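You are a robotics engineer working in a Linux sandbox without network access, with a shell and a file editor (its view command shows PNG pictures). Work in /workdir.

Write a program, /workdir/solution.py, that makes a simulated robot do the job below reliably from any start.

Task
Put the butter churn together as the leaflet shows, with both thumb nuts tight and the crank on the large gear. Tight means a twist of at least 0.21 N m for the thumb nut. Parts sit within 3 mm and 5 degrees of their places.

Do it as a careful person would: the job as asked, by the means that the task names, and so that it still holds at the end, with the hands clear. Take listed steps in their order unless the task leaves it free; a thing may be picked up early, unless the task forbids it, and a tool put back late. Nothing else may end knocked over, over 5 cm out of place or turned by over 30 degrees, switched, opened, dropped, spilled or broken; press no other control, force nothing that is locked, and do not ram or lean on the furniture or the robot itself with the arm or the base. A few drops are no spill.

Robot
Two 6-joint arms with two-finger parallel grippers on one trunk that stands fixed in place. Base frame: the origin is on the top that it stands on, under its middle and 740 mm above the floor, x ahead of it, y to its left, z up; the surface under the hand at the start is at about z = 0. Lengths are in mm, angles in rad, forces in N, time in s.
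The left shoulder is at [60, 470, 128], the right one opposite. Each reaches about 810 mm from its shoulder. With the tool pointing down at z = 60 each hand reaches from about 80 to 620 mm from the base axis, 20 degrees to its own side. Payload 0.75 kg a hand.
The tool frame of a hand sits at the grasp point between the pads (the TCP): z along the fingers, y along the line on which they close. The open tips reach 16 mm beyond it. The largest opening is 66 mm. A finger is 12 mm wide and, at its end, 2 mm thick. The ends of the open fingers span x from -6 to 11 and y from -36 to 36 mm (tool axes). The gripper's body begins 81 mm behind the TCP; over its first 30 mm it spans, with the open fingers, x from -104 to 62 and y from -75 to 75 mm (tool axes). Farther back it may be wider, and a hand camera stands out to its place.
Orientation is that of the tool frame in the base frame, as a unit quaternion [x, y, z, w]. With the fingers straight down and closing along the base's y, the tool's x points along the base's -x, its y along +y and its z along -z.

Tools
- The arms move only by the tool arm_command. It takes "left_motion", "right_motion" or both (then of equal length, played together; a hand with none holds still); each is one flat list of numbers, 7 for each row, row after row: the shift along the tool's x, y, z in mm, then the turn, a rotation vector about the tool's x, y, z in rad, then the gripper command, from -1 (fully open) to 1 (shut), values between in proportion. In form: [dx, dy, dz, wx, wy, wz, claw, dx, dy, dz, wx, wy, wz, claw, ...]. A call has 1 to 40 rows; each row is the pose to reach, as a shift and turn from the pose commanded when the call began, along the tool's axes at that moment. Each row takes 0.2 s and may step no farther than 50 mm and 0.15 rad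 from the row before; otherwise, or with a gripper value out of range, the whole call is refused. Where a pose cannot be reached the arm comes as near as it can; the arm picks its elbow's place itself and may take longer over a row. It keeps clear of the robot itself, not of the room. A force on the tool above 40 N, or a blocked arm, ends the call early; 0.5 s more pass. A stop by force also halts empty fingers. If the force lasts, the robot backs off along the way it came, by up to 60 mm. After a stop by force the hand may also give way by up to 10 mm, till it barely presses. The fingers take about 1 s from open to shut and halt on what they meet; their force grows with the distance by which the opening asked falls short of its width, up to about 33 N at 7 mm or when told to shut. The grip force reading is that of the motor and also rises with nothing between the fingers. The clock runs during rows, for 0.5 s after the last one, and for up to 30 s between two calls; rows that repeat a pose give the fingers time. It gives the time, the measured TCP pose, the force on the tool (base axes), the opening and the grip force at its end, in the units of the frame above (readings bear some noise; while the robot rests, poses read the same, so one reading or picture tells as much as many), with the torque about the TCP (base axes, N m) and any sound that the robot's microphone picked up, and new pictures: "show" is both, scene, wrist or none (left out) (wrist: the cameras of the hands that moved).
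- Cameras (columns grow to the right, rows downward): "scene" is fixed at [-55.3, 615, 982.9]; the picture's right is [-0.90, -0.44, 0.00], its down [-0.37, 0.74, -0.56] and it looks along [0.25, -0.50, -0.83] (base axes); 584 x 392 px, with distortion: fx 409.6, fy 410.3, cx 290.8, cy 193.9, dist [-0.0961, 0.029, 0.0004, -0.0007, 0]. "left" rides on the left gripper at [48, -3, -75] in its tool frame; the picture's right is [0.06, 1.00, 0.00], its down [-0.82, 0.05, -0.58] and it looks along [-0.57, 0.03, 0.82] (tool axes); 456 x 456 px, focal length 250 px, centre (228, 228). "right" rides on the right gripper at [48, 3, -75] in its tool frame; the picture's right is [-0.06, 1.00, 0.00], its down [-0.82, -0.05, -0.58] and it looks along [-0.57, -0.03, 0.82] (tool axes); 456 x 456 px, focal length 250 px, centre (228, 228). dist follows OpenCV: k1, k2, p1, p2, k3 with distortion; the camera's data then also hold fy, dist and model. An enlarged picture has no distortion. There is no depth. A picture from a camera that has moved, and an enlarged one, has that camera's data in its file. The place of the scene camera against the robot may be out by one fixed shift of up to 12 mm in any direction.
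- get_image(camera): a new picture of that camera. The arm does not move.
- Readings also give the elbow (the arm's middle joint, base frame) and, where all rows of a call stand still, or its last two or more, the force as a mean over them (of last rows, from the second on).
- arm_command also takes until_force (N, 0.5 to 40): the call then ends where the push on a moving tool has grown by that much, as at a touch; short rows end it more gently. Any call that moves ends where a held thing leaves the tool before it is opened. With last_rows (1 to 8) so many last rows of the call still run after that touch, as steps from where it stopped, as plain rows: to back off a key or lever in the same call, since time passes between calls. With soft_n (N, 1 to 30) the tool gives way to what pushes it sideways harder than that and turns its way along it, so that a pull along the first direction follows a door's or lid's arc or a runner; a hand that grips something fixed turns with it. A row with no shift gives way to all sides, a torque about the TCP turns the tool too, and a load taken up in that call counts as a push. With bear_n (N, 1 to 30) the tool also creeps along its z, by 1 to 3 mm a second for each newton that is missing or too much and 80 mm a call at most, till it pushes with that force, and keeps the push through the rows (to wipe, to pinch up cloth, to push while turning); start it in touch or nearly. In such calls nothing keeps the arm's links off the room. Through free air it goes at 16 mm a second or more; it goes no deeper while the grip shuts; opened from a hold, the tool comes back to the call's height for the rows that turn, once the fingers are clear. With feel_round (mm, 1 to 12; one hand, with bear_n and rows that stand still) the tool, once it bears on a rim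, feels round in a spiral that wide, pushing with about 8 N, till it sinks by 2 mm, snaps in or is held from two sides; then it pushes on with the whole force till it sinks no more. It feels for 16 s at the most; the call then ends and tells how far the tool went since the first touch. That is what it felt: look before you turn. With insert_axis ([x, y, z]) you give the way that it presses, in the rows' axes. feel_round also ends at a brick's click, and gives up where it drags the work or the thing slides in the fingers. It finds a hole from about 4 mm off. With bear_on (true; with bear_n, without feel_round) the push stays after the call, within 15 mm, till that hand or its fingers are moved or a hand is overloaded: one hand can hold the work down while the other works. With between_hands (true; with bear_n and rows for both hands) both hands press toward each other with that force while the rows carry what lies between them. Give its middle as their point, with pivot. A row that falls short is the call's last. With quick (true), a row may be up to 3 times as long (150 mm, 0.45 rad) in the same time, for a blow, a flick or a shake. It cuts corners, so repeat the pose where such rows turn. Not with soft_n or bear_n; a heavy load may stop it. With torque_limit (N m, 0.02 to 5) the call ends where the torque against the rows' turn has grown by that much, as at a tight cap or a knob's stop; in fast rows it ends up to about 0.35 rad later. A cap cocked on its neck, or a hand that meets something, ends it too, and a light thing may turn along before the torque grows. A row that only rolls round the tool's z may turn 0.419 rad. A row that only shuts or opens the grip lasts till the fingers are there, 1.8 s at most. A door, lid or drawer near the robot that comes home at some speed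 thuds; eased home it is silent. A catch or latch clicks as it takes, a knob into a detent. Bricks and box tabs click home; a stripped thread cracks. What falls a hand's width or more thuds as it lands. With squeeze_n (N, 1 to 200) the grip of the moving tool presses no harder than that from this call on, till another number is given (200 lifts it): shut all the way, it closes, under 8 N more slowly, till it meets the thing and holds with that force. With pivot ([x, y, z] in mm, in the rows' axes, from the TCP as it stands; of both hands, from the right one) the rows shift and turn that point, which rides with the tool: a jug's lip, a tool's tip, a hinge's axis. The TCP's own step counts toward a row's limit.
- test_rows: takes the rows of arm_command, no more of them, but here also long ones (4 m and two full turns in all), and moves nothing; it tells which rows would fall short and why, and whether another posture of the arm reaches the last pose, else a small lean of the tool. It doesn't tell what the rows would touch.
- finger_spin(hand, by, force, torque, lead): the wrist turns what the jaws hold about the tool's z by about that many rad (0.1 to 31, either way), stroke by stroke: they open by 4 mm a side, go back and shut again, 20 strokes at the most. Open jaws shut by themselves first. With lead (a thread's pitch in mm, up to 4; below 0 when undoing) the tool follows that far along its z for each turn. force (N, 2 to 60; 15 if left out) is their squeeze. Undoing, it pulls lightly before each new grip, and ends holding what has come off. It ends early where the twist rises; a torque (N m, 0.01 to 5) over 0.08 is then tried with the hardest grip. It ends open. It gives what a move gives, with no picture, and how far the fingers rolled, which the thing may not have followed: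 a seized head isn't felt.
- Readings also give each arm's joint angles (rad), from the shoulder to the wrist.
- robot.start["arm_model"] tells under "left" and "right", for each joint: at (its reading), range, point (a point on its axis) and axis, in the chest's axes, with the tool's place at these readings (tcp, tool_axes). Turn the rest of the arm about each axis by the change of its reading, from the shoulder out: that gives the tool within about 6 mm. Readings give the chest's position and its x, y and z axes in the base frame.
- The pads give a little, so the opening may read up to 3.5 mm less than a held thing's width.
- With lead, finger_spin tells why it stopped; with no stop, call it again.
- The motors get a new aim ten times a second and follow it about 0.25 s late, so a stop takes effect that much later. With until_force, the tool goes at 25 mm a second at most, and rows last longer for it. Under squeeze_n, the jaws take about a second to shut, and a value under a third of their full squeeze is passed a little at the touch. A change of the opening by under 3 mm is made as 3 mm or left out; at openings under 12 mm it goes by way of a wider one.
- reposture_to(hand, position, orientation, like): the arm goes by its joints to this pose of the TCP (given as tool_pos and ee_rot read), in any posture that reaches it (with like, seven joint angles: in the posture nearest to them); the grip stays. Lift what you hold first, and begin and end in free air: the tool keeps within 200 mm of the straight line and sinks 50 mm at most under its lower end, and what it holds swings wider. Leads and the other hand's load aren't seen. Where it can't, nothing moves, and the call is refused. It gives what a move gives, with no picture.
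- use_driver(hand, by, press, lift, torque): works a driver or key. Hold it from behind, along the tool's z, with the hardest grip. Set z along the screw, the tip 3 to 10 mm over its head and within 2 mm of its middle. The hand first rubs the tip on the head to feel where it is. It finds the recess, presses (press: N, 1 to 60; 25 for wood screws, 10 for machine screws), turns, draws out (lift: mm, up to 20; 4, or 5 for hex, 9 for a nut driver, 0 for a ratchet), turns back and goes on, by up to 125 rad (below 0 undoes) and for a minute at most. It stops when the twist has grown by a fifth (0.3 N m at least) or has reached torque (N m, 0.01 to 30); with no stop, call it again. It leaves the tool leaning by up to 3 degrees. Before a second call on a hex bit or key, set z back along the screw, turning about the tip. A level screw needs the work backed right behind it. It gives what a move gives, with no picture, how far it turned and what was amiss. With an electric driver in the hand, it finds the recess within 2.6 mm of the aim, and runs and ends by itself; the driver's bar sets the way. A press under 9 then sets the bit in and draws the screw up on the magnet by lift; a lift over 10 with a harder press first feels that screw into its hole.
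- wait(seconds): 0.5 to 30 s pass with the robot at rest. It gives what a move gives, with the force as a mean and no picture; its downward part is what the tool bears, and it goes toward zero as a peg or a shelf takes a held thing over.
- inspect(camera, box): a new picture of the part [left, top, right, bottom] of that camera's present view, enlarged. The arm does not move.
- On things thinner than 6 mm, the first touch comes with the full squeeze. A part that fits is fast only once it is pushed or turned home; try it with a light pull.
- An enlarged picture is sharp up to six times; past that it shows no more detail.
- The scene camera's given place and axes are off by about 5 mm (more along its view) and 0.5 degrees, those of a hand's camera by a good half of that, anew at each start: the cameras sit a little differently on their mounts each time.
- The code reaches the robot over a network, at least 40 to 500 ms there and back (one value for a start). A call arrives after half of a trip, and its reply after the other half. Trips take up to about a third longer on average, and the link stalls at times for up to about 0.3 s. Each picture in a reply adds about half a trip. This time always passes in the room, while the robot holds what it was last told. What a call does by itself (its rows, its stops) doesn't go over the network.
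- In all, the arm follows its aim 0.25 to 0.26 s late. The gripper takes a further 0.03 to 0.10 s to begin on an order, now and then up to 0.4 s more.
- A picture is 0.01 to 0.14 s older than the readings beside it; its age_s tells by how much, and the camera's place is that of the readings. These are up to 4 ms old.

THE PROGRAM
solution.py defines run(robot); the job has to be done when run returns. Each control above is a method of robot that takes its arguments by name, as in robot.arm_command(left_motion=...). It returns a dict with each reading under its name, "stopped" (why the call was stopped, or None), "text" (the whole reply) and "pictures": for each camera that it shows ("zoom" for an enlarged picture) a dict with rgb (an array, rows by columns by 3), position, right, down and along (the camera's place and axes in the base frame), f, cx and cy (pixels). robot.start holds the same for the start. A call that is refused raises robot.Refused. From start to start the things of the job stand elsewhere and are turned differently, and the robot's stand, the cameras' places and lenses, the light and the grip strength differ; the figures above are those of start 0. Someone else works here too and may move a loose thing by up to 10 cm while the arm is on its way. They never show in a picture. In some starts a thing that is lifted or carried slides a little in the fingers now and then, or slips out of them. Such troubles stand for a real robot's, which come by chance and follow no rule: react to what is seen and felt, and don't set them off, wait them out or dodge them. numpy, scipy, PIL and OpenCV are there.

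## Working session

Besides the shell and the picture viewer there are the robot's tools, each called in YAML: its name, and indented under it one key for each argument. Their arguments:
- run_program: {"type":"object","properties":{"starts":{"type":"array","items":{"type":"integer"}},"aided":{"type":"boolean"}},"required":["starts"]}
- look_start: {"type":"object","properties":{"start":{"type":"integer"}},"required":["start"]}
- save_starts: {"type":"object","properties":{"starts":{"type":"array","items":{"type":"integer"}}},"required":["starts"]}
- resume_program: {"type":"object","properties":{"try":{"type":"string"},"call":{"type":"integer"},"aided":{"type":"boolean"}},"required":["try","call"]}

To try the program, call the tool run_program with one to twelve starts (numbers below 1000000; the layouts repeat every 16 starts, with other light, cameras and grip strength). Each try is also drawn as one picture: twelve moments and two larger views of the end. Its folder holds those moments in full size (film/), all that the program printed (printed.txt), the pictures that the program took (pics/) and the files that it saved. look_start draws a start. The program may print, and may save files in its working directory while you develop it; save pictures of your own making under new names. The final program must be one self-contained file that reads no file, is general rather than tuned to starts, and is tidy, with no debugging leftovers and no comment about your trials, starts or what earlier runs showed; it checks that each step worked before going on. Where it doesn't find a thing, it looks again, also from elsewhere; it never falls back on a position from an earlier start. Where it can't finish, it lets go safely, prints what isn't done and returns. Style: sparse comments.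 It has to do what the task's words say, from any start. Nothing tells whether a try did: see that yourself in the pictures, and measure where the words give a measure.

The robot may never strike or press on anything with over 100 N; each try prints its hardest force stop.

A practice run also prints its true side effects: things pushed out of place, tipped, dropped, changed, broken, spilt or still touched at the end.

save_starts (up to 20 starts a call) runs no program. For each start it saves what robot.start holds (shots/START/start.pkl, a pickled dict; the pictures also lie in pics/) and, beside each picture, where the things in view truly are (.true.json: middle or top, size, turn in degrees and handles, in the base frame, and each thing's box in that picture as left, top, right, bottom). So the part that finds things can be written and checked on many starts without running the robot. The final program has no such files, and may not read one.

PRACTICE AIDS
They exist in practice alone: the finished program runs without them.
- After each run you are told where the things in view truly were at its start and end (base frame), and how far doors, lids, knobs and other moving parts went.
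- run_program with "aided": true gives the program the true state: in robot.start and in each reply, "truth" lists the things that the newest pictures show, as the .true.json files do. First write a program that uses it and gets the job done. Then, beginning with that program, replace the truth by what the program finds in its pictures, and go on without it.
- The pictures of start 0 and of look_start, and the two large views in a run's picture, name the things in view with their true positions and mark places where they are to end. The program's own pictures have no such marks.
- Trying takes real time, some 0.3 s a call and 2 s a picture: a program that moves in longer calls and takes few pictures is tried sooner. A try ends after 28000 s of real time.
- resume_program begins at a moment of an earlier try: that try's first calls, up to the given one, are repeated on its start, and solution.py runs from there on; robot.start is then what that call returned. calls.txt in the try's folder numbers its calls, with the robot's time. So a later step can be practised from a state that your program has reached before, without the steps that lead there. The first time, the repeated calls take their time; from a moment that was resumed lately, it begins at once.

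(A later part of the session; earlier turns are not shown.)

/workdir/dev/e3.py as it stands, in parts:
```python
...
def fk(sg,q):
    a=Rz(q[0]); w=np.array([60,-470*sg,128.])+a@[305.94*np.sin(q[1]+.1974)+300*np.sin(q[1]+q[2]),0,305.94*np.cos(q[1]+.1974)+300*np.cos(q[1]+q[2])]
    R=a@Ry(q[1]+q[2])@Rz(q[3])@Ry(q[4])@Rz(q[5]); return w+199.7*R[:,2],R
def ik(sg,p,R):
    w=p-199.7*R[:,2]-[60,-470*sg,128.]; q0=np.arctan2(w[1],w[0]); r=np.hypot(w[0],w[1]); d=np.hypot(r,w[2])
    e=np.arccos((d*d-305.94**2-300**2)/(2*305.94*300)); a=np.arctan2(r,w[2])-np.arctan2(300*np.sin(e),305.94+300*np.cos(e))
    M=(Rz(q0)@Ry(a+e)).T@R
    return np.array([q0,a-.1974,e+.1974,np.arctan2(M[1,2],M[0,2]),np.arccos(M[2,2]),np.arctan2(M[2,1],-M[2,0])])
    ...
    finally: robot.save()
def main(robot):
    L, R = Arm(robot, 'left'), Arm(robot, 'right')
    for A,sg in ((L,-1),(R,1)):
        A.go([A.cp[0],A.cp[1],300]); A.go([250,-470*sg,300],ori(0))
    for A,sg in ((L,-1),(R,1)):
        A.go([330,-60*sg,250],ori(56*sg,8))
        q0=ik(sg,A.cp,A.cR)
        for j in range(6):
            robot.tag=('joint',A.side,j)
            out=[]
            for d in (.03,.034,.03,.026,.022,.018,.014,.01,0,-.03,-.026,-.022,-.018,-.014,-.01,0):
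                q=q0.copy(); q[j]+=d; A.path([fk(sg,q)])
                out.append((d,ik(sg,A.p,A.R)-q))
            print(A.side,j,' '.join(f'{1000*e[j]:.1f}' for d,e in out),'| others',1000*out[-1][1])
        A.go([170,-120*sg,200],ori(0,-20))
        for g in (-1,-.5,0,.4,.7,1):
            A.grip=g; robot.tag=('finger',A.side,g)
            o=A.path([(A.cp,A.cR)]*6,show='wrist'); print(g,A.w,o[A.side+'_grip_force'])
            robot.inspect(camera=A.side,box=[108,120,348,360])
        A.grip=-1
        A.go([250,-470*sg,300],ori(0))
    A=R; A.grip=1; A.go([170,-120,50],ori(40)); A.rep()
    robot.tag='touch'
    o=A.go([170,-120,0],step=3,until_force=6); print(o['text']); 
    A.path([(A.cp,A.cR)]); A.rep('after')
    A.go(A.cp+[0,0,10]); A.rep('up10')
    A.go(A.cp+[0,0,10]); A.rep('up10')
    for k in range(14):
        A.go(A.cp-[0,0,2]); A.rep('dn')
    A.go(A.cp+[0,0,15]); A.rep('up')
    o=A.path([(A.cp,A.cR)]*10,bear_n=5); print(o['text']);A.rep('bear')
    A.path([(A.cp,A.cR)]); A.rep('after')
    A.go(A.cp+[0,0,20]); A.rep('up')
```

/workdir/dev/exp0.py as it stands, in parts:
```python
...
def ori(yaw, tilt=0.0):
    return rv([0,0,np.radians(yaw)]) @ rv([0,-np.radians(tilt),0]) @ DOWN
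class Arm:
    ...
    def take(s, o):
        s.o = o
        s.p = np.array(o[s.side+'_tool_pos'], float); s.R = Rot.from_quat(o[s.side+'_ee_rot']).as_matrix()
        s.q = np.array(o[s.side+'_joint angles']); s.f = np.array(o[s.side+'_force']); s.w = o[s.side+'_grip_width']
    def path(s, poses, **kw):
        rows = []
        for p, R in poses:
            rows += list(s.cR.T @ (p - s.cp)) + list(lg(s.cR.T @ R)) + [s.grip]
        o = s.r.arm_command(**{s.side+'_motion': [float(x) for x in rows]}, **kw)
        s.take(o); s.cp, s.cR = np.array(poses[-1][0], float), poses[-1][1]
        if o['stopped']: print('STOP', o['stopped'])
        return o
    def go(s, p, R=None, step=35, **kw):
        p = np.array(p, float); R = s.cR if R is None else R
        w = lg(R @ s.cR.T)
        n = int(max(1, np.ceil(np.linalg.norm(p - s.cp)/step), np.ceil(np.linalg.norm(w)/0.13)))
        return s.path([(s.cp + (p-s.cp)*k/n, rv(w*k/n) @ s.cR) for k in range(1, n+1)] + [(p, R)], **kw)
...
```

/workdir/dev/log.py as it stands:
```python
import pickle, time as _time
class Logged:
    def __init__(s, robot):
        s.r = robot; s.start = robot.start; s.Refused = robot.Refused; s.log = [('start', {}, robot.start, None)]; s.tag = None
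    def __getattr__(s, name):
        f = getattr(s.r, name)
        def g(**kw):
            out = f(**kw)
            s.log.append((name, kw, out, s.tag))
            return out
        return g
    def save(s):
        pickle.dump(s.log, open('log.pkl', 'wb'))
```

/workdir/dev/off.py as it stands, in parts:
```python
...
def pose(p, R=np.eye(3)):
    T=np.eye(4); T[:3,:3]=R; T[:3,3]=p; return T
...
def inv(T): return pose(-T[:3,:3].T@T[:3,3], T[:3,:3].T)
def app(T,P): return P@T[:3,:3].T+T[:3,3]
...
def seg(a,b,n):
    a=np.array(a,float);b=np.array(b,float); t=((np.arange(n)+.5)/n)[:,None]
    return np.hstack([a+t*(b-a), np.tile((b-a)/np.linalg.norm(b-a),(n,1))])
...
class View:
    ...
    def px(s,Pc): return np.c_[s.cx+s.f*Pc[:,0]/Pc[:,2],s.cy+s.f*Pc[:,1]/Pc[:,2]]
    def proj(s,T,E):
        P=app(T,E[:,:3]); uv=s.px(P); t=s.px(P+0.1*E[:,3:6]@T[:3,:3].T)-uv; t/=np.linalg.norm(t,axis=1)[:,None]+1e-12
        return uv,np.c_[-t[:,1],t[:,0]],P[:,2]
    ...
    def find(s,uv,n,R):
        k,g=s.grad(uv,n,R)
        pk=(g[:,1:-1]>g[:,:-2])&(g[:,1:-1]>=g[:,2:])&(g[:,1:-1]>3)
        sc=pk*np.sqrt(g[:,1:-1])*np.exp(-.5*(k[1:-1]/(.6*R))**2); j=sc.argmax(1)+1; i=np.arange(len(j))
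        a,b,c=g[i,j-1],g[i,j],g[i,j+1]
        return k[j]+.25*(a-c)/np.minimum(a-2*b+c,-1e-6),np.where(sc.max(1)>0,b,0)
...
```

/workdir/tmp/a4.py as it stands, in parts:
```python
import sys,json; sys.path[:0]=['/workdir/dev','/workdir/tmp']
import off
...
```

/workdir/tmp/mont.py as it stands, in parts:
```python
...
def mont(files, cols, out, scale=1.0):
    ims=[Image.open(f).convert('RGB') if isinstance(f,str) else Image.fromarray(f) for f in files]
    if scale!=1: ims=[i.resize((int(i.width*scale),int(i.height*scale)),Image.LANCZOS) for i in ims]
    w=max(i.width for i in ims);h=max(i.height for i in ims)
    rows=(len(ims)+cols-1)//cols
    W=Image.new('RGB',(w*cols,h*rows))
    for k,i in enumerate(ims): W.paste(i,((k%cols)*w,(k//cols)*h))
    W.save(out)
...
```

```bash
cd /workdir/runs/005*; python3 -c "
import pickle,numpy as np
np.set_printoptions(precision=1,suppress=True,linewidth=200)
L=pickle.load(open('log.pkl','rb'))
d=np.array((.03,.034,.03,.026,.022,.018,.014,.01,0,-.03,-.026,-.022,-.018,-.014,-.01,0))
print(d*1000)
for s in ('left','right'):
  for j,k in enumerate((0,1,3,4,5,6)):
    O=[o for n,kw,o,t in L if t==('joint',s,j)][:16]
    q=np.array([o[s+'_joint angles'][k] for o in O])*(-1 if s=='left' and j in (0,3,5) else 1)
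    print(s,j,(q-q.mean()+d.mean())*1000)
    if s=='right' and j<3: print('     z',np.array([o[s+'_tool_pos'][2] for o in O]),'\n     x',np.array([o[s+'_tool_pos'][0] for o in O]))
"; cd /workdir; python3 - <<'E'
import pickle,numpy as np,glob
from PIL import Image,ImageDraw
L=pickle.load(open(glob.glob('runs/005*/log.pkl')[0],'rb'))
z=[o['pictures']['zoom'] for n,k,o,t in L[1:] if 'zoom' in o.get('pictures',{})][6:]
f=[o['pictures']['right'] for n,k,o,t in L[1:] if 'right' in o.get('pictures',{})]
print(z[0]['f'],z[0]['cx'],z[0]['cy'])
import sys; sys.path.insert(0,'tmp'); from mont import mont
g=lambda im:(255*(im/255.)**.5).astype(np.uint8)
mont([g(f[i]['rgb']) for i in (1,3)],2,'tmp/m.png',2)
E
```

```text
[ 30.  34.  30.  26.  22.  18.  14.  10.   0. -30. -26. -22. -18. -14. -10.   0.]
left 0 [ 25.4  30.4  30.4  28.4  27.4  21.4  18.4  14.4  -0.6 -28.6 -28.6 -25.6 -20.6 -14.6 -13.6  -0.6]
left 1 [ 20.7  20.7  24.7  24.7  24.7  24.7  24.7  24.7  13.7 -20.3 -20.3 -20.3 -20.3 -20.3 -20.3 -17.3]
left 2 [11.4 13.4 13.4 13.4 13.4 13.4 13.4 13.4  7.4 -7.6 -7.6 -9.6 -7.6 -7.6 -5.6 -2.6]
left 3 [ 29.6  30.6  30.6  29.6  25.6  18.6  18.6  18.6   1.6 -26.4 -28.4 -28.4 -28.4 -14.4 -12.4  -0.4]
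left 4 [ 27.9  29.9  29.9  30.9  22.9  22.9  15.9  13.9  -0.1 -21.1 -28.1 -21.1 -21.1 -21.1  -9.1  -9.1]
left 5 [ 23.4  28.4  28.4  28.4  28.4  21.4  20.4  13.4   2.4 -23.6 -23.6 -23.6 -18.6 -18.6 -12.6  -9.6]
right 0 [ 29.4  31.4  31.4  31.4  25.4  22.4  18.4  13.4   1.4 -30.6 -30.6 -24.6 -21.6 -17.6 -12.6  -2.6]
     z [250.  250.  250.  250.  250.  249.4 249.6 249.3 249.4 249.3 249.2 248.8 249.  248.9 248.8 249. ] 
     x [317.8 317.2 317.2 317.6 319.3 320.7 322.5 324.7 329.5 342.3 342.  340.3 338.9 337.2 335.8 331.2]
right 1 [ 14.4  17.4  19.4  19.4  19.4  19.4  19.4  19.4  14.4 -13.6 -13.6 -13.6 -13.6 -15.6 -15.6 -13.6]
     z [237.5 235.2 233.9 234.7 233.4 233.2 233.4 233.7 237.6 251.  251.2 251.8 251.9 252.  252.  251.1] 
     x [332.1 332.5 332.7 332.4 332.7 332.7 332.1 332.1 332.3 329.7 329.7 329.7 329.7 329.5 329.5 330. ]
right 2 [ 24.3  29.3  31.3  29.3  20.3  17.3  17.3  15.3  -3.7 -24.7 -20.7 -20.7 -17.7 -17.7  -7.7  -7.7]
     z [243.8 242.  240.5 240.3 242.4 242.9 243.5 243.6 249.4 256.  254.9 254.8 253.8 253.6 250.8 250.5] 
     x [328.4 327.8 327.9 327.8 328.2 328.4 328.2 328.5 329.7 331.4 332.1 332.1 331.9 332.  331.6 331.2]
right 3 [ 24.4  29.4  29.4  29.4  24.4  19.4  19.4  14.4   7.4 -25.6 -25.6 -25.6 -24.6 -13.6 -13.6  -4.6]
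right 4 [ 21.5  26.5  26.5  33.5  30.5  18.5  18.5  18.5   7.5 -21.5 -27.5 -27.5 -27.5 -16.5 -16.5  -0.5]
right 5 [ 29.6  29.6  29.6  29.6  22.6  22.6  15.6  13.6   4.6 -26.4 -26.4 -24.4 -19.4 -19.4 -14.4  -3.4]
474.9 228.0 205.2
```

View /workdir/tmp/m.png

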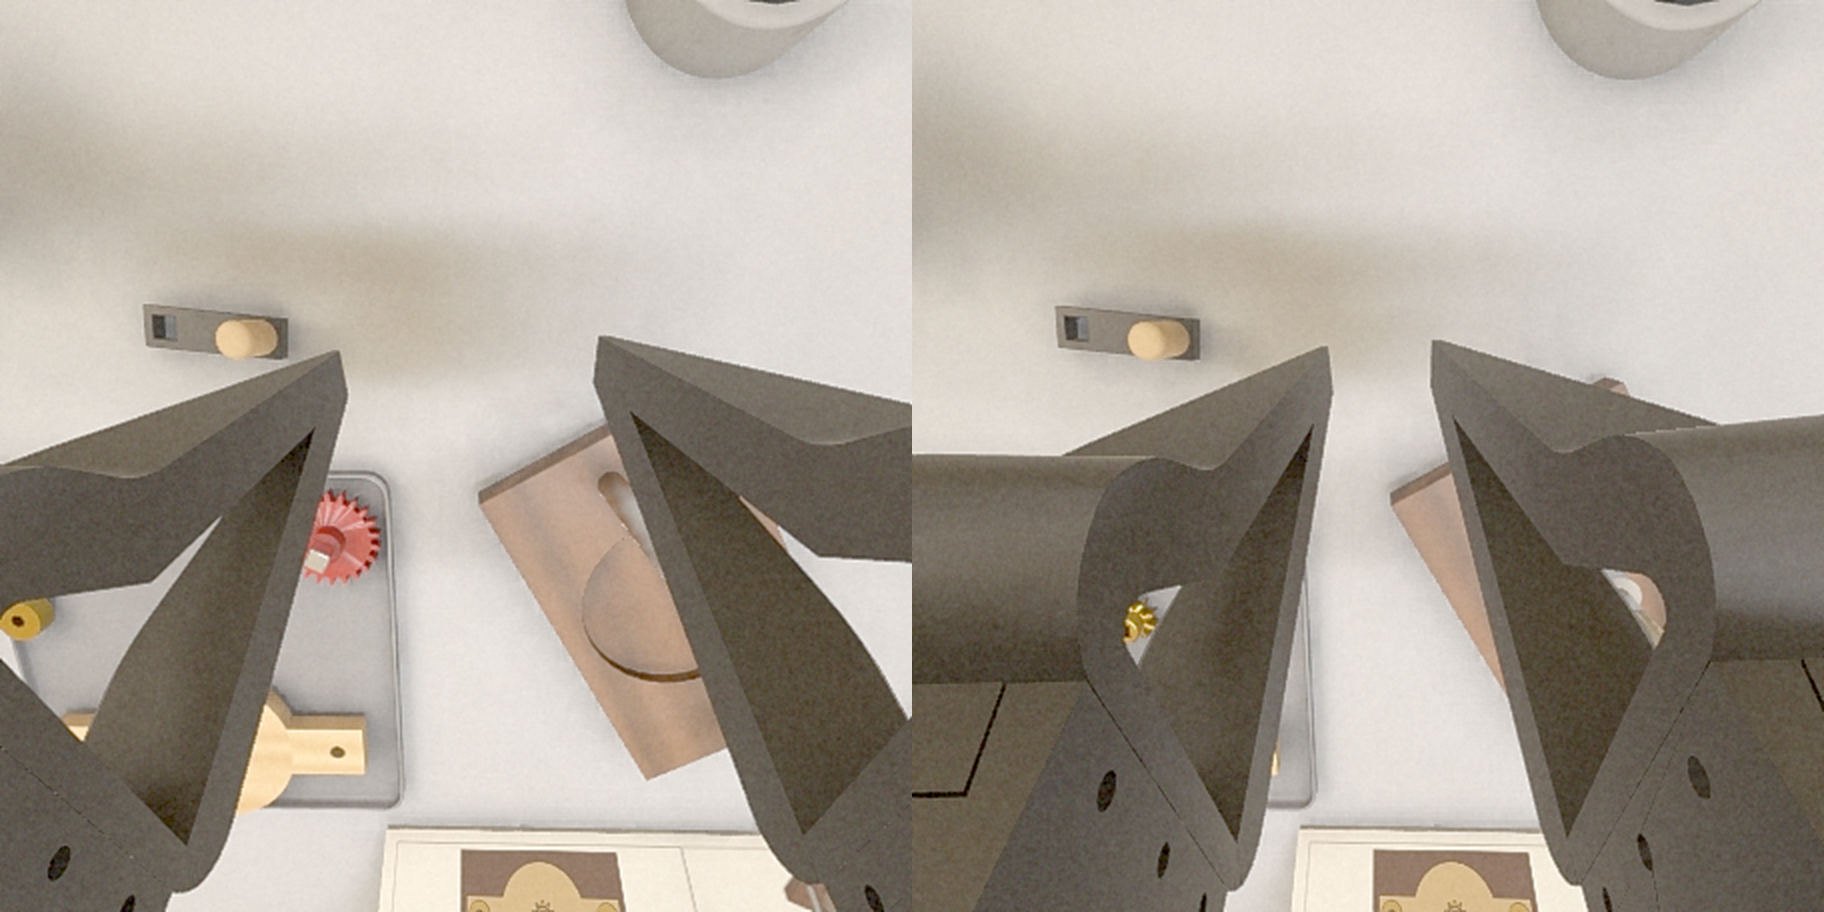

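```bash
cd /workdir; python3 - <<'E'
s=open('dev/e3.py').read()
head=s[:s.index('def main')]
open('dev/e4.py','w').write(head+'''
def main(robot):
    L, R = Arm(robot, 'left'), Arm(robot, 'right')
    for A,sg in ((L,-1),(R,1)):
        A.go([250,-470*sg,A.cp[2]],ori(0))
    A=R; sg=1
    A.go([200,-250,300],ori(56,0))
    A.go([250,-60,215],ori(66,8))
    q0=ik(sg,A.cp,A.cR); p0=A.cp.copy(); R0=A.cR
    def show(t,q=None):
        qq=np.array(A.q)[[0,1,3,4,5,6]]
        print(t,A.p-A.cp,1000*(qq-ik(sg,A.cp,A.cR)))
    for k in range(3):
        A.take(robot.wait(seconds=3)); show('rest')
    for k in range(3):
        A.path([(A.cp,A.cR)]*4); show('still')
    for k in range(6):
        A.path([(p0+[8,-4,20],R0),(p0+[8,-4,20],R0),(p0+[4,-2,10],R0),(p0+[0.3*k,0,0],R0)]); show('fast')
    for k in range(6):
        A.path([(p0+[8,-4,20],R0)]*2+[(p0+np.array([8,-4,20])*(1-i/10)+[0.3*k,0,0],R0) for i in range(1,11)]); show('slow')
    amp=np.array([8,22,14,12,16,10])*1e-3
    for k in range(6):
        q=ik(sg,p0+[0.3*k,0,0],R0)
        A.path([fk(sg,q+amp*(-1)**i*(1-i/10)*1.5) for i in range(11)]); show('dither')
    for k in range(6):
        q=ik(sg,p0+[0.3*k,0,0],R0)
        A.path([fk(sg,q+amp*(-1)**(i//2)*(1-(i//2)/8)*1.2) for i in range(17)]); show('dither2')
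    for k in range(6):
        q=ik(sg,p0+[0.3*k,0,0],R0); a=np.array([1,-1.5,-1,1,1,1])*.03
        A.path([fk(sg,q+a)]*2+[fk(sg,q)]); show('step')
    for j in (0,2,4):
        A.path([fk(sg,q0)]); out=[]
        for k in range(22):
            q=q0.copy(); q[j]+=.0015*k; A.path([fk(sg,q)]); out.append(A.q[[0,1,3,4,5,6][j]]-q0[j])
        print(j,np.round(np.array(out)*1000).astype(int))
''')
E
cat dev/log.py dev/exp0.py dev/e4.py > solution.py
```

```text
(no output)
```

run_program:
  starts: [18]

```text
start 18: the program crashed; ended at 51 s after 23 calls; force stops 0; side effects: none; picture: runs/006_start18/film.png
truly, at the start (base frame, mm): churn stand middle [319.0, 0.0, 82.0], turned 30.0 degrees; churn jar middle [382.0, 262.0, 64.0], turned -106.0 degrees; churn dasher middle [296.0, 413.0, 77.0], turned 55.0 degrees; churn lid middle [430.0, -290.0, 22.0], turned -90.0 degrees; small gear middle [338.0, -275.0, 14.0], turned -90.0 degrees; large gear middle [283.0, -201.0, 22.0], turned -26.0 degrees; churn crank middle [164.0, -254.0, 22.0], turned 84.0 degrees; thumb nut middle [470.0, 382.0, 12.0], turned 5.0 degrees; thumb nut middle [335.0, -397.0, 12.0], turned 103.0 degrees; churn leaflet middle [613.0, 30.0, 133.0], turned -90.0 degrees; grey prep tray middle [368.0, -290.0, 6.0], turned -90.0 degrees; napkin middle [326.0, -584.0, 18.0], its own corners [[304.0, -585.0, 1.0], [259.0, -657.0, 1.0], [353.0, -586.0, 1.0], [361.0, -460.0, 3.0]], 23% lying open; teal prep tray middle [344.0, 330.0, 6.0], turned -106.0 degrees
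truly, at the end (base frame, mm): churn stand middle [319.0, 0.0, 82.0], turned 30.0 degrees; churn jar middle [382.0, 262.0, 64.0], turned -106.0 degrees; churn dasher middle [296.0, 413.0, 77.0], turned 55.0 degrees; churn lid middle [430.0, -290.0, 22.0], turned -90.0 degrees; small gear middle [338.0, -275.0, 14.0], turned -90.0 degrees; large gear middle [283.0, -201.0, 22.0], turned -26.0 degrees; churn crank middle [164.0, -254.0, 22.0], turned 84.0 degrees; thumb nut middle [470.0, 382.0, 12.0], turned 5.0 degrees; thumb nut middle [335.0, -397.0, 12.0], turned 103.0 degrees; teal prep tray middle [344.0, 330.0, 6.0], turned -106.0 degrees; grey prep tray middle [368.0, -290.0, 6.0], turned -90.0 degrees; churn leaflet middle [613.0, 30.0, 133.0], turned -90.0 degrees
rest [ 0.6 -1.6 -3.3] [  4.14   2.59   5.73 -12.25   1.7    7.18]
rest [ 0.6 -1.2 -3.2] [  4.14   4.59   3.73 -12.25   1.7    7.18]
rest [ 0.7 -1.1 -3.1] [  4.14   4.59   3.73 -12.25   0.7    7.18]
still [ 0.7 -1.  -3.1] [  4.14   4.59   3.73 -12.25   0.7    7.18]
still [ 0.7 -0.9 -3.1] [  4.14   4.59   1.73 -12.25   0.7    7.18]
still [ 0.7 -0.8 -3.2] [  4.14   4.59   1.73 -12.25   0.7    7.18]
fast [1.  0.2 1.6] [  2.14   6.59 -14.27 -11.25  10.7    4.18]
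fast [ 1.3 -0.6 -0.5] [  0.79   6.13  -6.62 -11.34   8.51   2.83]
fast [ 1.  -0.6 -0.4] [  1.43   5.67  -6.98 -11.43   8.32   3.47]
fast [ 1.4 -0.4 -0.3] [  0.07   5.22  -6.33 -11.52   7.12   2.12]
fast [ 0.8 -1.2 -2.1] [  0.71   4.76  -0.68 -11.61   4.93   1.76]
fast [ 1.  -0.4 -0.2] [  1.35   4.3   -5.03 -11.7    4.74   3.41]
slow [ 2.2 -0.9 -1.2] [ -1.86   6.59  -7.27 -11.25   5.7    0.18]
slow [ 2.  -1.1 -0.9] [ -1.21   6.13  -6.62 -11.34   8.51   0.83]
slow [ 2.3 -0.3  0.7] [ -0.57   5.67 -10.98 -11.43   8.32   1.47]
slow [ 1.7 -1.4 -1. ] [  0.07   5.22  -5.33 -11.52   8.12   1.12]
slow [ 1.2 -0.2  0.2] [  0.71   6.76  -9.68 -11.61   7.93   2.76]
slow [ 2.1 -0.9 -0.4] [ 0.35  6.3  -5.03 -9.7   6.74  0.41]
Traceback (most recent call last):
  File "solution.py", line 63, in run
    try: main(robot)
         ~~~~^^^^^^^
  File "solution.py", line 88, in main
    A.path([fk(sg,q+amp*(-1)**i*(1-i/10)*1.5) for i in range(11)]); show('dither')
    ~~~~~~^^^^^^^^^^^^^^^^^^^^^^^^^^^^^^^^^^^^^^^^^^^^^^^^^^^^^^^^
  File "solution.py", line 34, in path
    o = s.r.arm_command(**{s.side+'_motion': [float(x) for x in rows]}, **kw)
  File "solution.py", line 8, in g
    out = f(**kw)
Refused: row 2 steps farther than a row can; nothing moved
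```

```bash
cd /workdir; python3 - <<'E'
s=open('dev/e4.py').read()
a=s.index("    for k in range(3):\n        A.take"); b=s.index("    amp=")
s=s[:a]+s[b:]
s=s.replace("[8,22,14,12,16,10]","[8,22,-14,12,-12,10]").replace("*1.5)","*1.2)").replace("[1,-1.5,-1,1,1,1])*.03","[1,-1.5,1,1,-1,1])*.03")
open('dev/e4.py','w').write(s)
E
cat dev/log.py dev/exp0.py dev/e4.py > solution.py
```

```text
(no output)
```

run_program:
  starts: [18]

```text
start 18: the program ran to its end; ended at 112 s after 91 calls; force stops 0; side effects: none; picture: runs/007_start18/film.png
truly, at the start (base frame, mm): churn stand middle [319.0, 0.0, 82.0], turned 30.0 degrees; churn jar middle [382.0, 262.0, 64.0], turned -106.0 degrees; churn dasher middle [296.0, 413.0, 77.0], turned 55.0 degrees; churn lid middle [430.0, -290.0, 22.0], turned -90.0 degrees; small gear middle [338.0, -275.0, 14.0], turned -90.0 degrees; large gear middle [283.0, -201.0, 22.0], turned -26.0 degrees; churn crank middle [164.0, -254.0, 22.0], turned 84.0 degrees; thumb nut middle [470.0, 382.0, 12.0], turned 5.0 degrees; thumb nut middle [335.0, -397.0, 12.0], turned 103.0 degrees; churn leaflet middle [613.0, 30.0, 133.0], turned -90.0 degrees; grey prep tray middle [368.0, -290.0, 6.0], turned -90.0 degrees; napkin middle [326.0, -584.0, 18.0], its own corners [[304.0, -585.0, 1.0], [259.0, -657.0, 1.0], [353.0, -586.0, 1.0], [361.0, -460.0, 3.0]], 23% lying open; teal prep tray middle [344.0, 330.0, 6.0], turned -106.0 degrees
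truly, at the end (base frame, mm): churn stand middle [319.0, 0.0, 82.0], turned 30.0 degrees; churn jar middle [382.0, 262.0, 64.0], turned -106.0 degrees; churn dasher middle [296.0, 413.0, 77.0], turned 55.0 degrees; churn lid middle [430.0, -290.0, 22.0], turned -90.0 degrees; small gear middle [338.0, -275.0, 14.0], turned -90.0 degrees; large gear middle [283.0, -201.0, 22.0], turned -26.0 degrees; churn crank middle [164.0, -254.0, 22.0], turned 84.0 degrees; thumb nut middle [470.0, 382.0, 12.0], turned 5.0 degrees; thumb nut middle [335.0, -397.0, 12.0], turned 103.0 degrees; teal prep tray middle [344.0, 330.0, 6.0], turned -106.0 degrees; grey prep tray middle [368.0, -290.0, 6.0], turned -90.0 degrees; churn leaflet middle [613.0, 30.0, 133.0], turned -90.0 degrees
dither [ 0.9  0.  -7.4] [  4.14  15.59   1.73 -12.25   0.7    2.18]
dither [-0.5  0.1 -6.6] [  5.79  15.13  -0.62 -11.34   5.51   2.83]
dither [ 0.8 -0.6 -7.7] [  3.43  14.67   3.02 -11.43   1.32   1.47]
dither [-0.5  1.2 -7.6] [  6.07  17.22   0.67 -11.52   1.12   4.12]
dither [ 0.   0.1 -5.9] [  6.71  13.76  -0.68 -12.61   2.93   8.76]
dither [ 0.1  0.1 -5.5] [  5.35  13.3   -0.03 -11.7    2.74   7.41]
dither2 [ 2.   0.  -5.2] [  2.14  15.59  -3.27 -14.25   3.7    2.18]
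dither2 [ 1.6  0.1 -5.4] [  4.79  15.13  -2.62 -16.34   3.51   6.83]
dither2 [ 1.2 -0.5 -5.6] [  3.43  10.67   1.02 -14.43   1.32   3.47]
dither2 [ 0.4  0.4 -5.6] [  6.07  12.22   1.67 -14.52  -1.88   9.12]
dither2 [ 1.  -0.9 -4.7] [  2.71   9.76   2.32 -11.61   2.93   6.76]
dither2 [ 0.7  0.  -5.9] [  3.35  14.3   -2.03 -11.7    4.74   2.41]
step [-1.1 -2.1 -0.8] [  5.14  -4.41   6.73 -11.25   0.7    4.18]
step [-1.8 -1.7 -0.5] [  5.79  -5.87   9.38 -11.34  -1.49   4.83]
step [-0.1 -2.8  0. ] [-0.57 -5.33  7.02 -5.43  1.32  0.47]
step [-0.6 -2.9 -1.9] [ 2.07 -5.78 12.67 -9.52 -1.88  1.12]
step [-1.3 -2.4 -1.5] [ 4.71 -6.24 13.32 -9.61 -4.07  2.76]
step [-0.1 -0.8 -1.6] [ 1.35  2.3   1.97 -5.7   0.74  3.41]
0 [-2  0  2  2  5  5  7  9  9 11 14 14 16 19 21 21 25 26 28 28 32 32]
2 [ 0  0  0  4  7  9  9 14 14 14 14 14 16 20 23 27 27 27 30 32 32 35]
4 [ 4  6  6  6  6  9  9  9  9  9 25 23 22 23 23 25 25 25 34 34 34 36]
```

```bash
cd /workdir; cat > tmp/a5.py <<'E'
import sys,glob; sys.path[:0]=['/workdir/dev','/workdir/tmp']
from off import *; from mont import mont
from scipy.optimize import least_squares
def tool(o,s): return pose(o[s+'_tool_pos'],Rot.from_quat(o[s+'_ee_rot']).as_matrix())
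G=[]
for s in range(16):
    o=pickle.load(open(f'shots/{s}/start.pkl','rb'))
    for side in ('left','right'): G.append((side,[(View(o['pictures'][side]),o[side+'_grip_width'])],inv(tool(o,side))@View(o['pictures'][side]).T0))
NOM={}
for side in ('left','right'):
    C=[g[2] for g in G if g[0]==side]; NOM[side]=pose([48,-3 if side=='left' else 3,-75],Rot.from_matrix([c[:3,:3] for c in C]).mean().as_matrix()); print(side,np.mean([c[:3,3] for c in C],0),np.std([c[:3,3] for c in C],0),np.round(NOM[side][:3,:3].T,4).tolist())
L=pickle.load(open(glob.glob('runs/005*/log.pkl')[0],'rb'))
for side in ('left','right'):
    vs=[(View(p),o0[side+'_grip_width']) for (n,k,o,t),(_,_,o0,_) in zip(L[1:],L) if n=='inspect' and t[1]==side and t[2]<.9 for p in (o['pictures']['zoom'],o0['pictures'][side])]
    G.append((side,vs,None))
F=np.array([10,0,-9,18,14.])  # xa xb xc(z=-30) xd yd(z=-10)
def edges(F,w):
    E=[]
    for s in (1,-1):
        y=s*w/2
        E+=[seg([F[0]-1,y,16],[F[1]+1,y,16],8),seg([F[1]+(F[2]-F[1])*.05,y,16-46*.05],[F[2],y,-30],24),seg([F[0]+(F[3]-F[0])*.1,y+s*(F[5]+(F[4]-F[5])*.1),16-2.6],[F[3],y+s*F[4],-10],20)]
    return np.vstack(E)
F=np.r_[F,2.]
X=np.zeros((len(G),3))
for gi,(side,vs,_) in enumerate(G):
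    v,w=vs[0]; m=cv2.morphologyEx((v.rgb.max(2)<(70 if gi<32 else 100)).astype(np.uint8),cv2.MORPH_OPEN,np.ones((3,3)))
    g=cv2.GaussianBlur(v.rgb.astype(np.float32).mean(2),(0,0),1); best=-1e9; E=edges(F,w)
    for d in np.mgrid[-8:8.1:.5,-8:8.1:.5,-6:6.1:2].reshape(3,-1).T[::3]:
        T=NOM[side].copy(); T[:3,3]+=d; uv,n,z=v.proj(inv(T),E)
        a=np.clip(uv+2*n,0,455).astype(int); b=np.clip(uv-2*n,0,455).astype(int); ga,gb=g[a[:,1],a[:,0]],g[b[:,1],b[:,0]]
        sc=(np.minimum(abs(ga-gb),40)*(np.minimum(ga,gb)<80)).sum()
        if sc>best: best=sc; X[gi]=d
for R in (10,8,6,4,3,2,2):
    M=[]
    for gi,(side,vs,_) in enumerate(G):
        for v,w in vs:
            T=NOM[side].copy(); T[:3,3]+=X[gi]; uv,n,z=v.proj(inv(T),edges(F,w)); r,g=v.find(uv,n,R); ok=(g>5)&(uv>3).all(1)&(uv<453).all(1)
            M.append((gi,side,v,w,ok,uv+r[:,None]*n,n))
    def res(x):
        out=[x[6:]/2.7*.3]
        for gi,side,v,w,ok,t,n in M:
            T=NOM[side].copy(); T[:3,3]+=x[6+3*gi:9+3*gi]; out.append((((v.px(app(inv(T),edges(x[:6],w)[:,:3]))-t)*n).sum(1))[ok])
        return np.concatenate(out)
    r=least_squares(res,np.r_[F,X.ravel()],loss='soft_l1',f_scale=.15*R,max_nfev=4); F=r.x[:6]; X=r.x[6:].reshape(-1,3); print(F,np.median(abs(r.fun)))
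print(X[0:32:2].T,X[1:32:2].T,X[32:],X[:32].mean(0),X[:32].std(0))
ims=[]
for gi,k in ((0,0),(5,0),(33,0),(33,4),(32,8),(32,3)):
    side,vs,_=G[gi]; v,w=vs[k]; T=NOM[side].copy(); T[:3,3]+=X[gi]; im=v.rgb.copy()
    for p in v.proj(inv(T),edges(F,w))[0]: cv2.circle(im,(int(p[0]*16-8),int(p[1]*16-8)),14,(0,255,0),-1,cv2.LINE_AA,4)
    ims.append(im)
mont(ims,6,'tmp/m.png',.7)
# inner-face outline of the finger base, back-projected
side,vs,_=G[33]; T=NOM[side].copy(); T[:3,3]+=X[33]
for w,pts in ((50,[(339,351),(347,397),(227,850),(190,892),(140,478),(40,466),(315,427),(185,845)]),(20.1,[(1327-912,347),(1210-912,470),(1160-912,458),(1090-912,520),(1078-912,620),(1090-912,690),(1230-912,888)])):
    for u,vv in pts:
        d=T[:3,:3]@[(u/2-228)/250,(vv/2-228)/250,1]; print(w,(T[:3,3]+d*(-w/2-T[1,3])/d[1])[[0,2]],end='; ')
E
time python3 tmp/a5.py
```

```text
left [ 47.52  -3.   -75.72] [0.64 0.75 0.12] [[0.0598, 0.9982, 0.0001], [-0.8168, 0.049, -0.5748], [-0.5738, 0.0343, 0.8183]]
right [ 47.47   3.02 -75.61] [0.91 0.78 0.26] [[-0.0604, 0.9982, 0.0003], [-0.8168, -0.0493, -0.5748], [-0.5738, -0.0349, 0.8183]]
[11.01  0.06 -8.27 16.35 13.62  2.17] 0.9290508905535741
[ 9.59  0.52 -7.03 14.93 12.51  1.31] 0.5252358068485918
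[ 9.94  0.48 -7.05 15.29 12.6   1.39] 0.3483354129247912
[10.2   0.51 -7.13 15.48 12.7   1.35] 0.2568983399566051
[10.16  0.45 -7.21 15.44 12.72  1.35] 0.21095192319547335
[10.21  0.43 -7.28 15.46 12.89  1.44] 0.19156216801209003
[ 9.15 -0.68 -8.44 14.41 12.88  1.46] 0.18455999252913105
[[ 1.05  2.7   0.68  0.35 -0.28 -2.67  0.99 -5.47 -1.72 -5.43  0.18 -0.91  1.58 -0.2  -1.29 -1.64]
 [ 0.54 -2.11  2.24  0.67 -0.68 -0.62  5.48  0.55  0.49  1.11  0.72  1.31 -1.2   1.64 -1.43 -2.01]
 [-1.59  0.13  0.39  1.96  1.89 -0.85 -0.04  2.03 -3.67 13.29 -4.94 -0.53 -1.89 -0.43 -1.53 -1.55]] [[ 3.65 -2.39 -1.27 -0.54  1.13 -1.15 -4.06  1.58 -0.08  3.88 -0.48 -0.59  2.15  1.24  0.84  2.69]
 [ 0.25 -1.21  0.66 -1.41  0.59 -0.85  1.1  -0.68 -0.67  0.47 -0.26  0.18  0.63 -1.26 -0.75 -0.33]
 [-2.88 -1.03  2.91  0.76  1.24 -3.71  0.34 -1.48 -4.13 -0.71  2.32  3.87 -0.88 -4.95 -2.38  0.08]] [[ 5.25  3.55 -0.97]
 [-1.18 -2.9  -0.55]] [-0.17  0.1  -0.25] [2.23 1.43 3.27]
50 [ 9.09 15.73]; 50 [-0.4  14.58]; 50 [ -9.42 -58.29]; 50 [ -4.86 -62.49]; 50 [ 25.35 -45.76]; 50 [ 31.18 -52.19]; 50 [ 6.05 -7.39]; 50 [ -1.25 -60.4 ]; 20.1 [ 9.43 14.74]; 20.1 [ 30.16 -52.41]; 20.1 [ 34.39 -57.17]; 20.1 [ 35.85 -62.88]; 20.1 [ 33.83 -65.41]; 20.1 [ 31.55 -66.46]; 20.1 [ 10.51 -66.31]; 
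real	0m21.619s
user	0m24.256s
sys	0m0.418s
```

View /workdir/tmp/m.png

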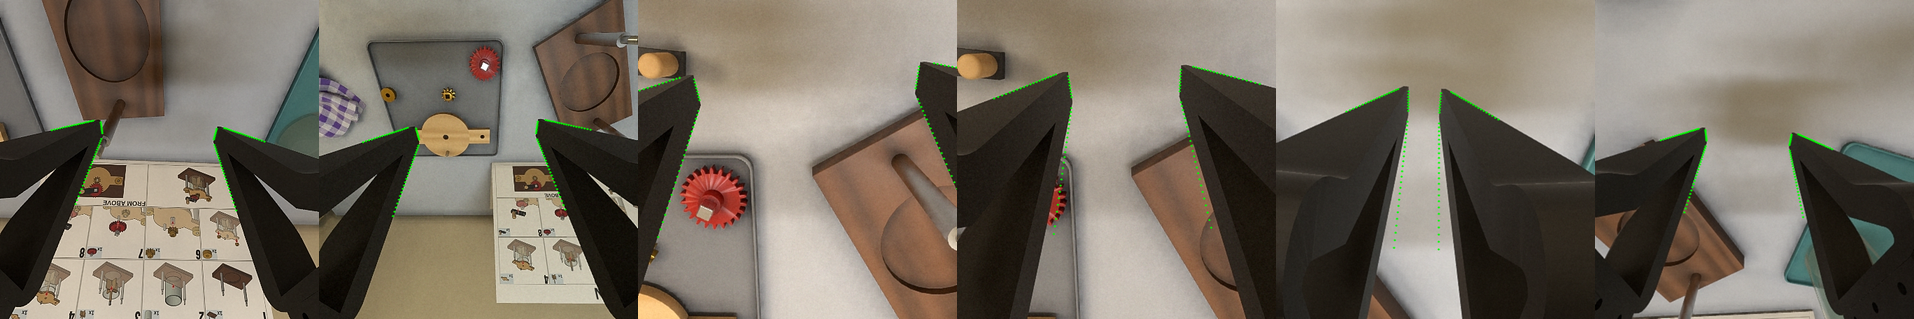

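```bash
cd /workdir; python3 - <<'E'
s=open('tmp/a5.py').read()
s=s.replace("seg([F[0]-1,y,16],[F[1]+1,y,16],8),seg([F[1]+(F[2]-F[1])*.05,y,16-46*.05],[F[2],y,-30],24)","seg([F[0]-1,y+s*F[6],16],[F[1]+1,y+s*F[6],16],8),seg([F[1]+(F[2]-F[1])*.05,y+s*(F[6]+.05*(F[7]-F[6])),16-46*.05],[F[2],y+s*F[7],-30],24)")
s=s.replace("F=np.r_[F,2.]","F=np.array([10,.5,-2,15.4,12.8,1.4,0,3.])").replace("x[6:]","x[8:]").replace("6+3*gi:9+3*gi","8+3*gi:11+3*gi").replace("x[:6]","x[:8]").replace("pose([48,-3 if side=='left' else 3,-75]","pose([47.5,-3 if side=='left' else 3,-75.7]").replace("(10,8,6,4,3,2,2)","(10,8,6,4,3,3,2,2,2)").replace("2.7*.3","2.7*1")
s=s.replace("(-w/2-T[1,3])","(-w/2-3-T[1,3])")
open('tmp/a5.py','w').write(s)
E
python3 tmp/a5.py | tail -12
```

```text
[ 8.66 -3.89 -2.22 13.91 12.88  1.45  0.09  1.92] 0.29423166120257016
[ 8.66 -3.68 -2.37 13.92 12.94  1.51  0.06  1.96] 0.28523138050089525
[ 8.69 -3.46 -2.45 13.93 13.03  1.58  0.03  2.  ] 0.2489058386697168
[ 8.69 -3.28 -2.49 13.93 13.06  1.62  0.01  1.99] 0.24515838641776505
[ 8.69 -3.15 -2.47 13.94 13.07  1.64  0.01  1.97] 0.23835414943688277
[[ 1.1   2.79  0.72  0.38 -0.3  -2.71  1.06 -5.8  -1.77 -4.79  0.24 -0.93  1.61 -0.14 -1.37 -1.65]
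 [ 0.44 -2.28  2.23  0.59 -0.85 -0.56  5.63  0.38  0.39  0.12  0.67  1.3  -1.36  1.62 -1.63 -2.18]
 [-0.8   0.82  1.22  2.83  2.88  0.16  0.68  4.01 -2.63 12.33 -4.14  0.45 -1.07  0.33 -0.34 -0.58]] [[ 3.77 -2.37 -1.36 -0.53  1.17 -1.14 -4.32  1.68 -0.06  4.08 -0.45 -0.62  2.28  1.33  0.87  2.88]
 [ 0.35 -1.11  0.78 -1.27  0.72 -0.79  1.43 -0.62 -0.6   0.56 -0.14  0.19  0.7  -1.27 -0.68 -0.26]
 [-2.25 -0.16  4.11  1.66  1.99 -2.8   2.21 -0.83 -3.26 -0.29  3.16  4.87 -0.26 -4.23 -1.56  0.52]] [[ 5.46  3.56 -0.49]
 [-1.06 -2.87  0.1 ]] [-0.14  0.08  0.59] [2.27 1.46 3.11]
50 [ 4.16 26.69]; 50 [-6.48 25.4 ]; 50 [-16.59 -56.26]; 50 [-11.48 -60.97]; 50 [ 22.37 -42.22]; 50 [ 28.91 -49.42]; 50 [0.75 0.78]; 50 [ -7.43 -58.62]; 20.1 [-2.11 41.62]; 20.1 [ 24.8  -45.56]; 20.1 [ 30.29 -51.74]; 20.1 [ 32.19 -59.15]; 20.1 [ 29.57 -62.44]; 20.1 [ 26.61 -63.8 ]; 20.1 [ -0.7 -63.6]; 
```

save_starts:
  starts: [16,17,18,19,20,21,22,23,24,25,26,27,28,29,30,31,32,33,34,35]

```text
shots/16: start.pkl, pics/000_scene.true.json, pics/000_right.true.json, pics/000_left.true.json
shots/17: start.pkl, pics/000_scene.true.json, pics/000_right.true.json, pics/000_left.true.json
shots/18: start.pkl, pics/000_scene.true.json, pics/000_right.true.json, pics/000_left.true.json
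shots/19: start.pkl, pics/000_scene.true.json, pics/000_right.true.json, pics/000_left.true.json
shots/20: start.pkl, pics/000_scene.true.json, pics/000_right.true.json, pics/000_left.true.json
shots/21: start.pkl, pics/000_scene.true.json, pics/000_right.true.json, pics/000_left.true.json
shots/22: start.pkl, pics/000_scene.true.json, pics/000_right.true.json, pics/000_left.true.json
shots/23: start.pkl, pics/000_scene.true.json, pics/000_right.true.json, pics/000_left.true.json
shots/24: start.pkl, pics/000_scene.true.json, pics/000_right.true.json, pics/000_left.true.json
shots/25: start.pkl, pics/000_scene.true.json, pics/000_right.true.json, pics/000_left.true.json
shots/26: start.pkl, pics/000_scene.true.json, pics/000_right.true.json, pics/000_left.true.json
shots/27: start.pkl, pics/000_scene.true.json, pics/000_right.true.json, pics/000_left.true.json
shots/28: start.pkl, pics/000_scene.true.json, pics/000_right.true.json, pics/000_left.true.json
shots/29: start.pkl, pics/000_scene.true.json, pics/000_right.true.json, pics/000_left.true.json
shots/30: start.pkl, pics/000_scene.true.json, pics/000_right.true.json, pics/000_left.true.json
shots/31: start.pkl, pics/000_scene.true.json, pics/000_right.true.json, pics/000_left.true.json
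shots/32: start.pkl, pics/000_scene.true.json, pics/000_right.true.json, pics/000_left.true.json
shots/33: start.pkl, pics/000_scene.true.json, pics/000_right.true.json, pics/000_left.true.json
shots/34: start.pkl, pics/000_scene.true.json, pics/000_right.true.json, pics/000_left.true.json
shots/35: start.pkl, pics/000_scene.true.json, pics/000_right.true.json, pics/000_left.true.json
```

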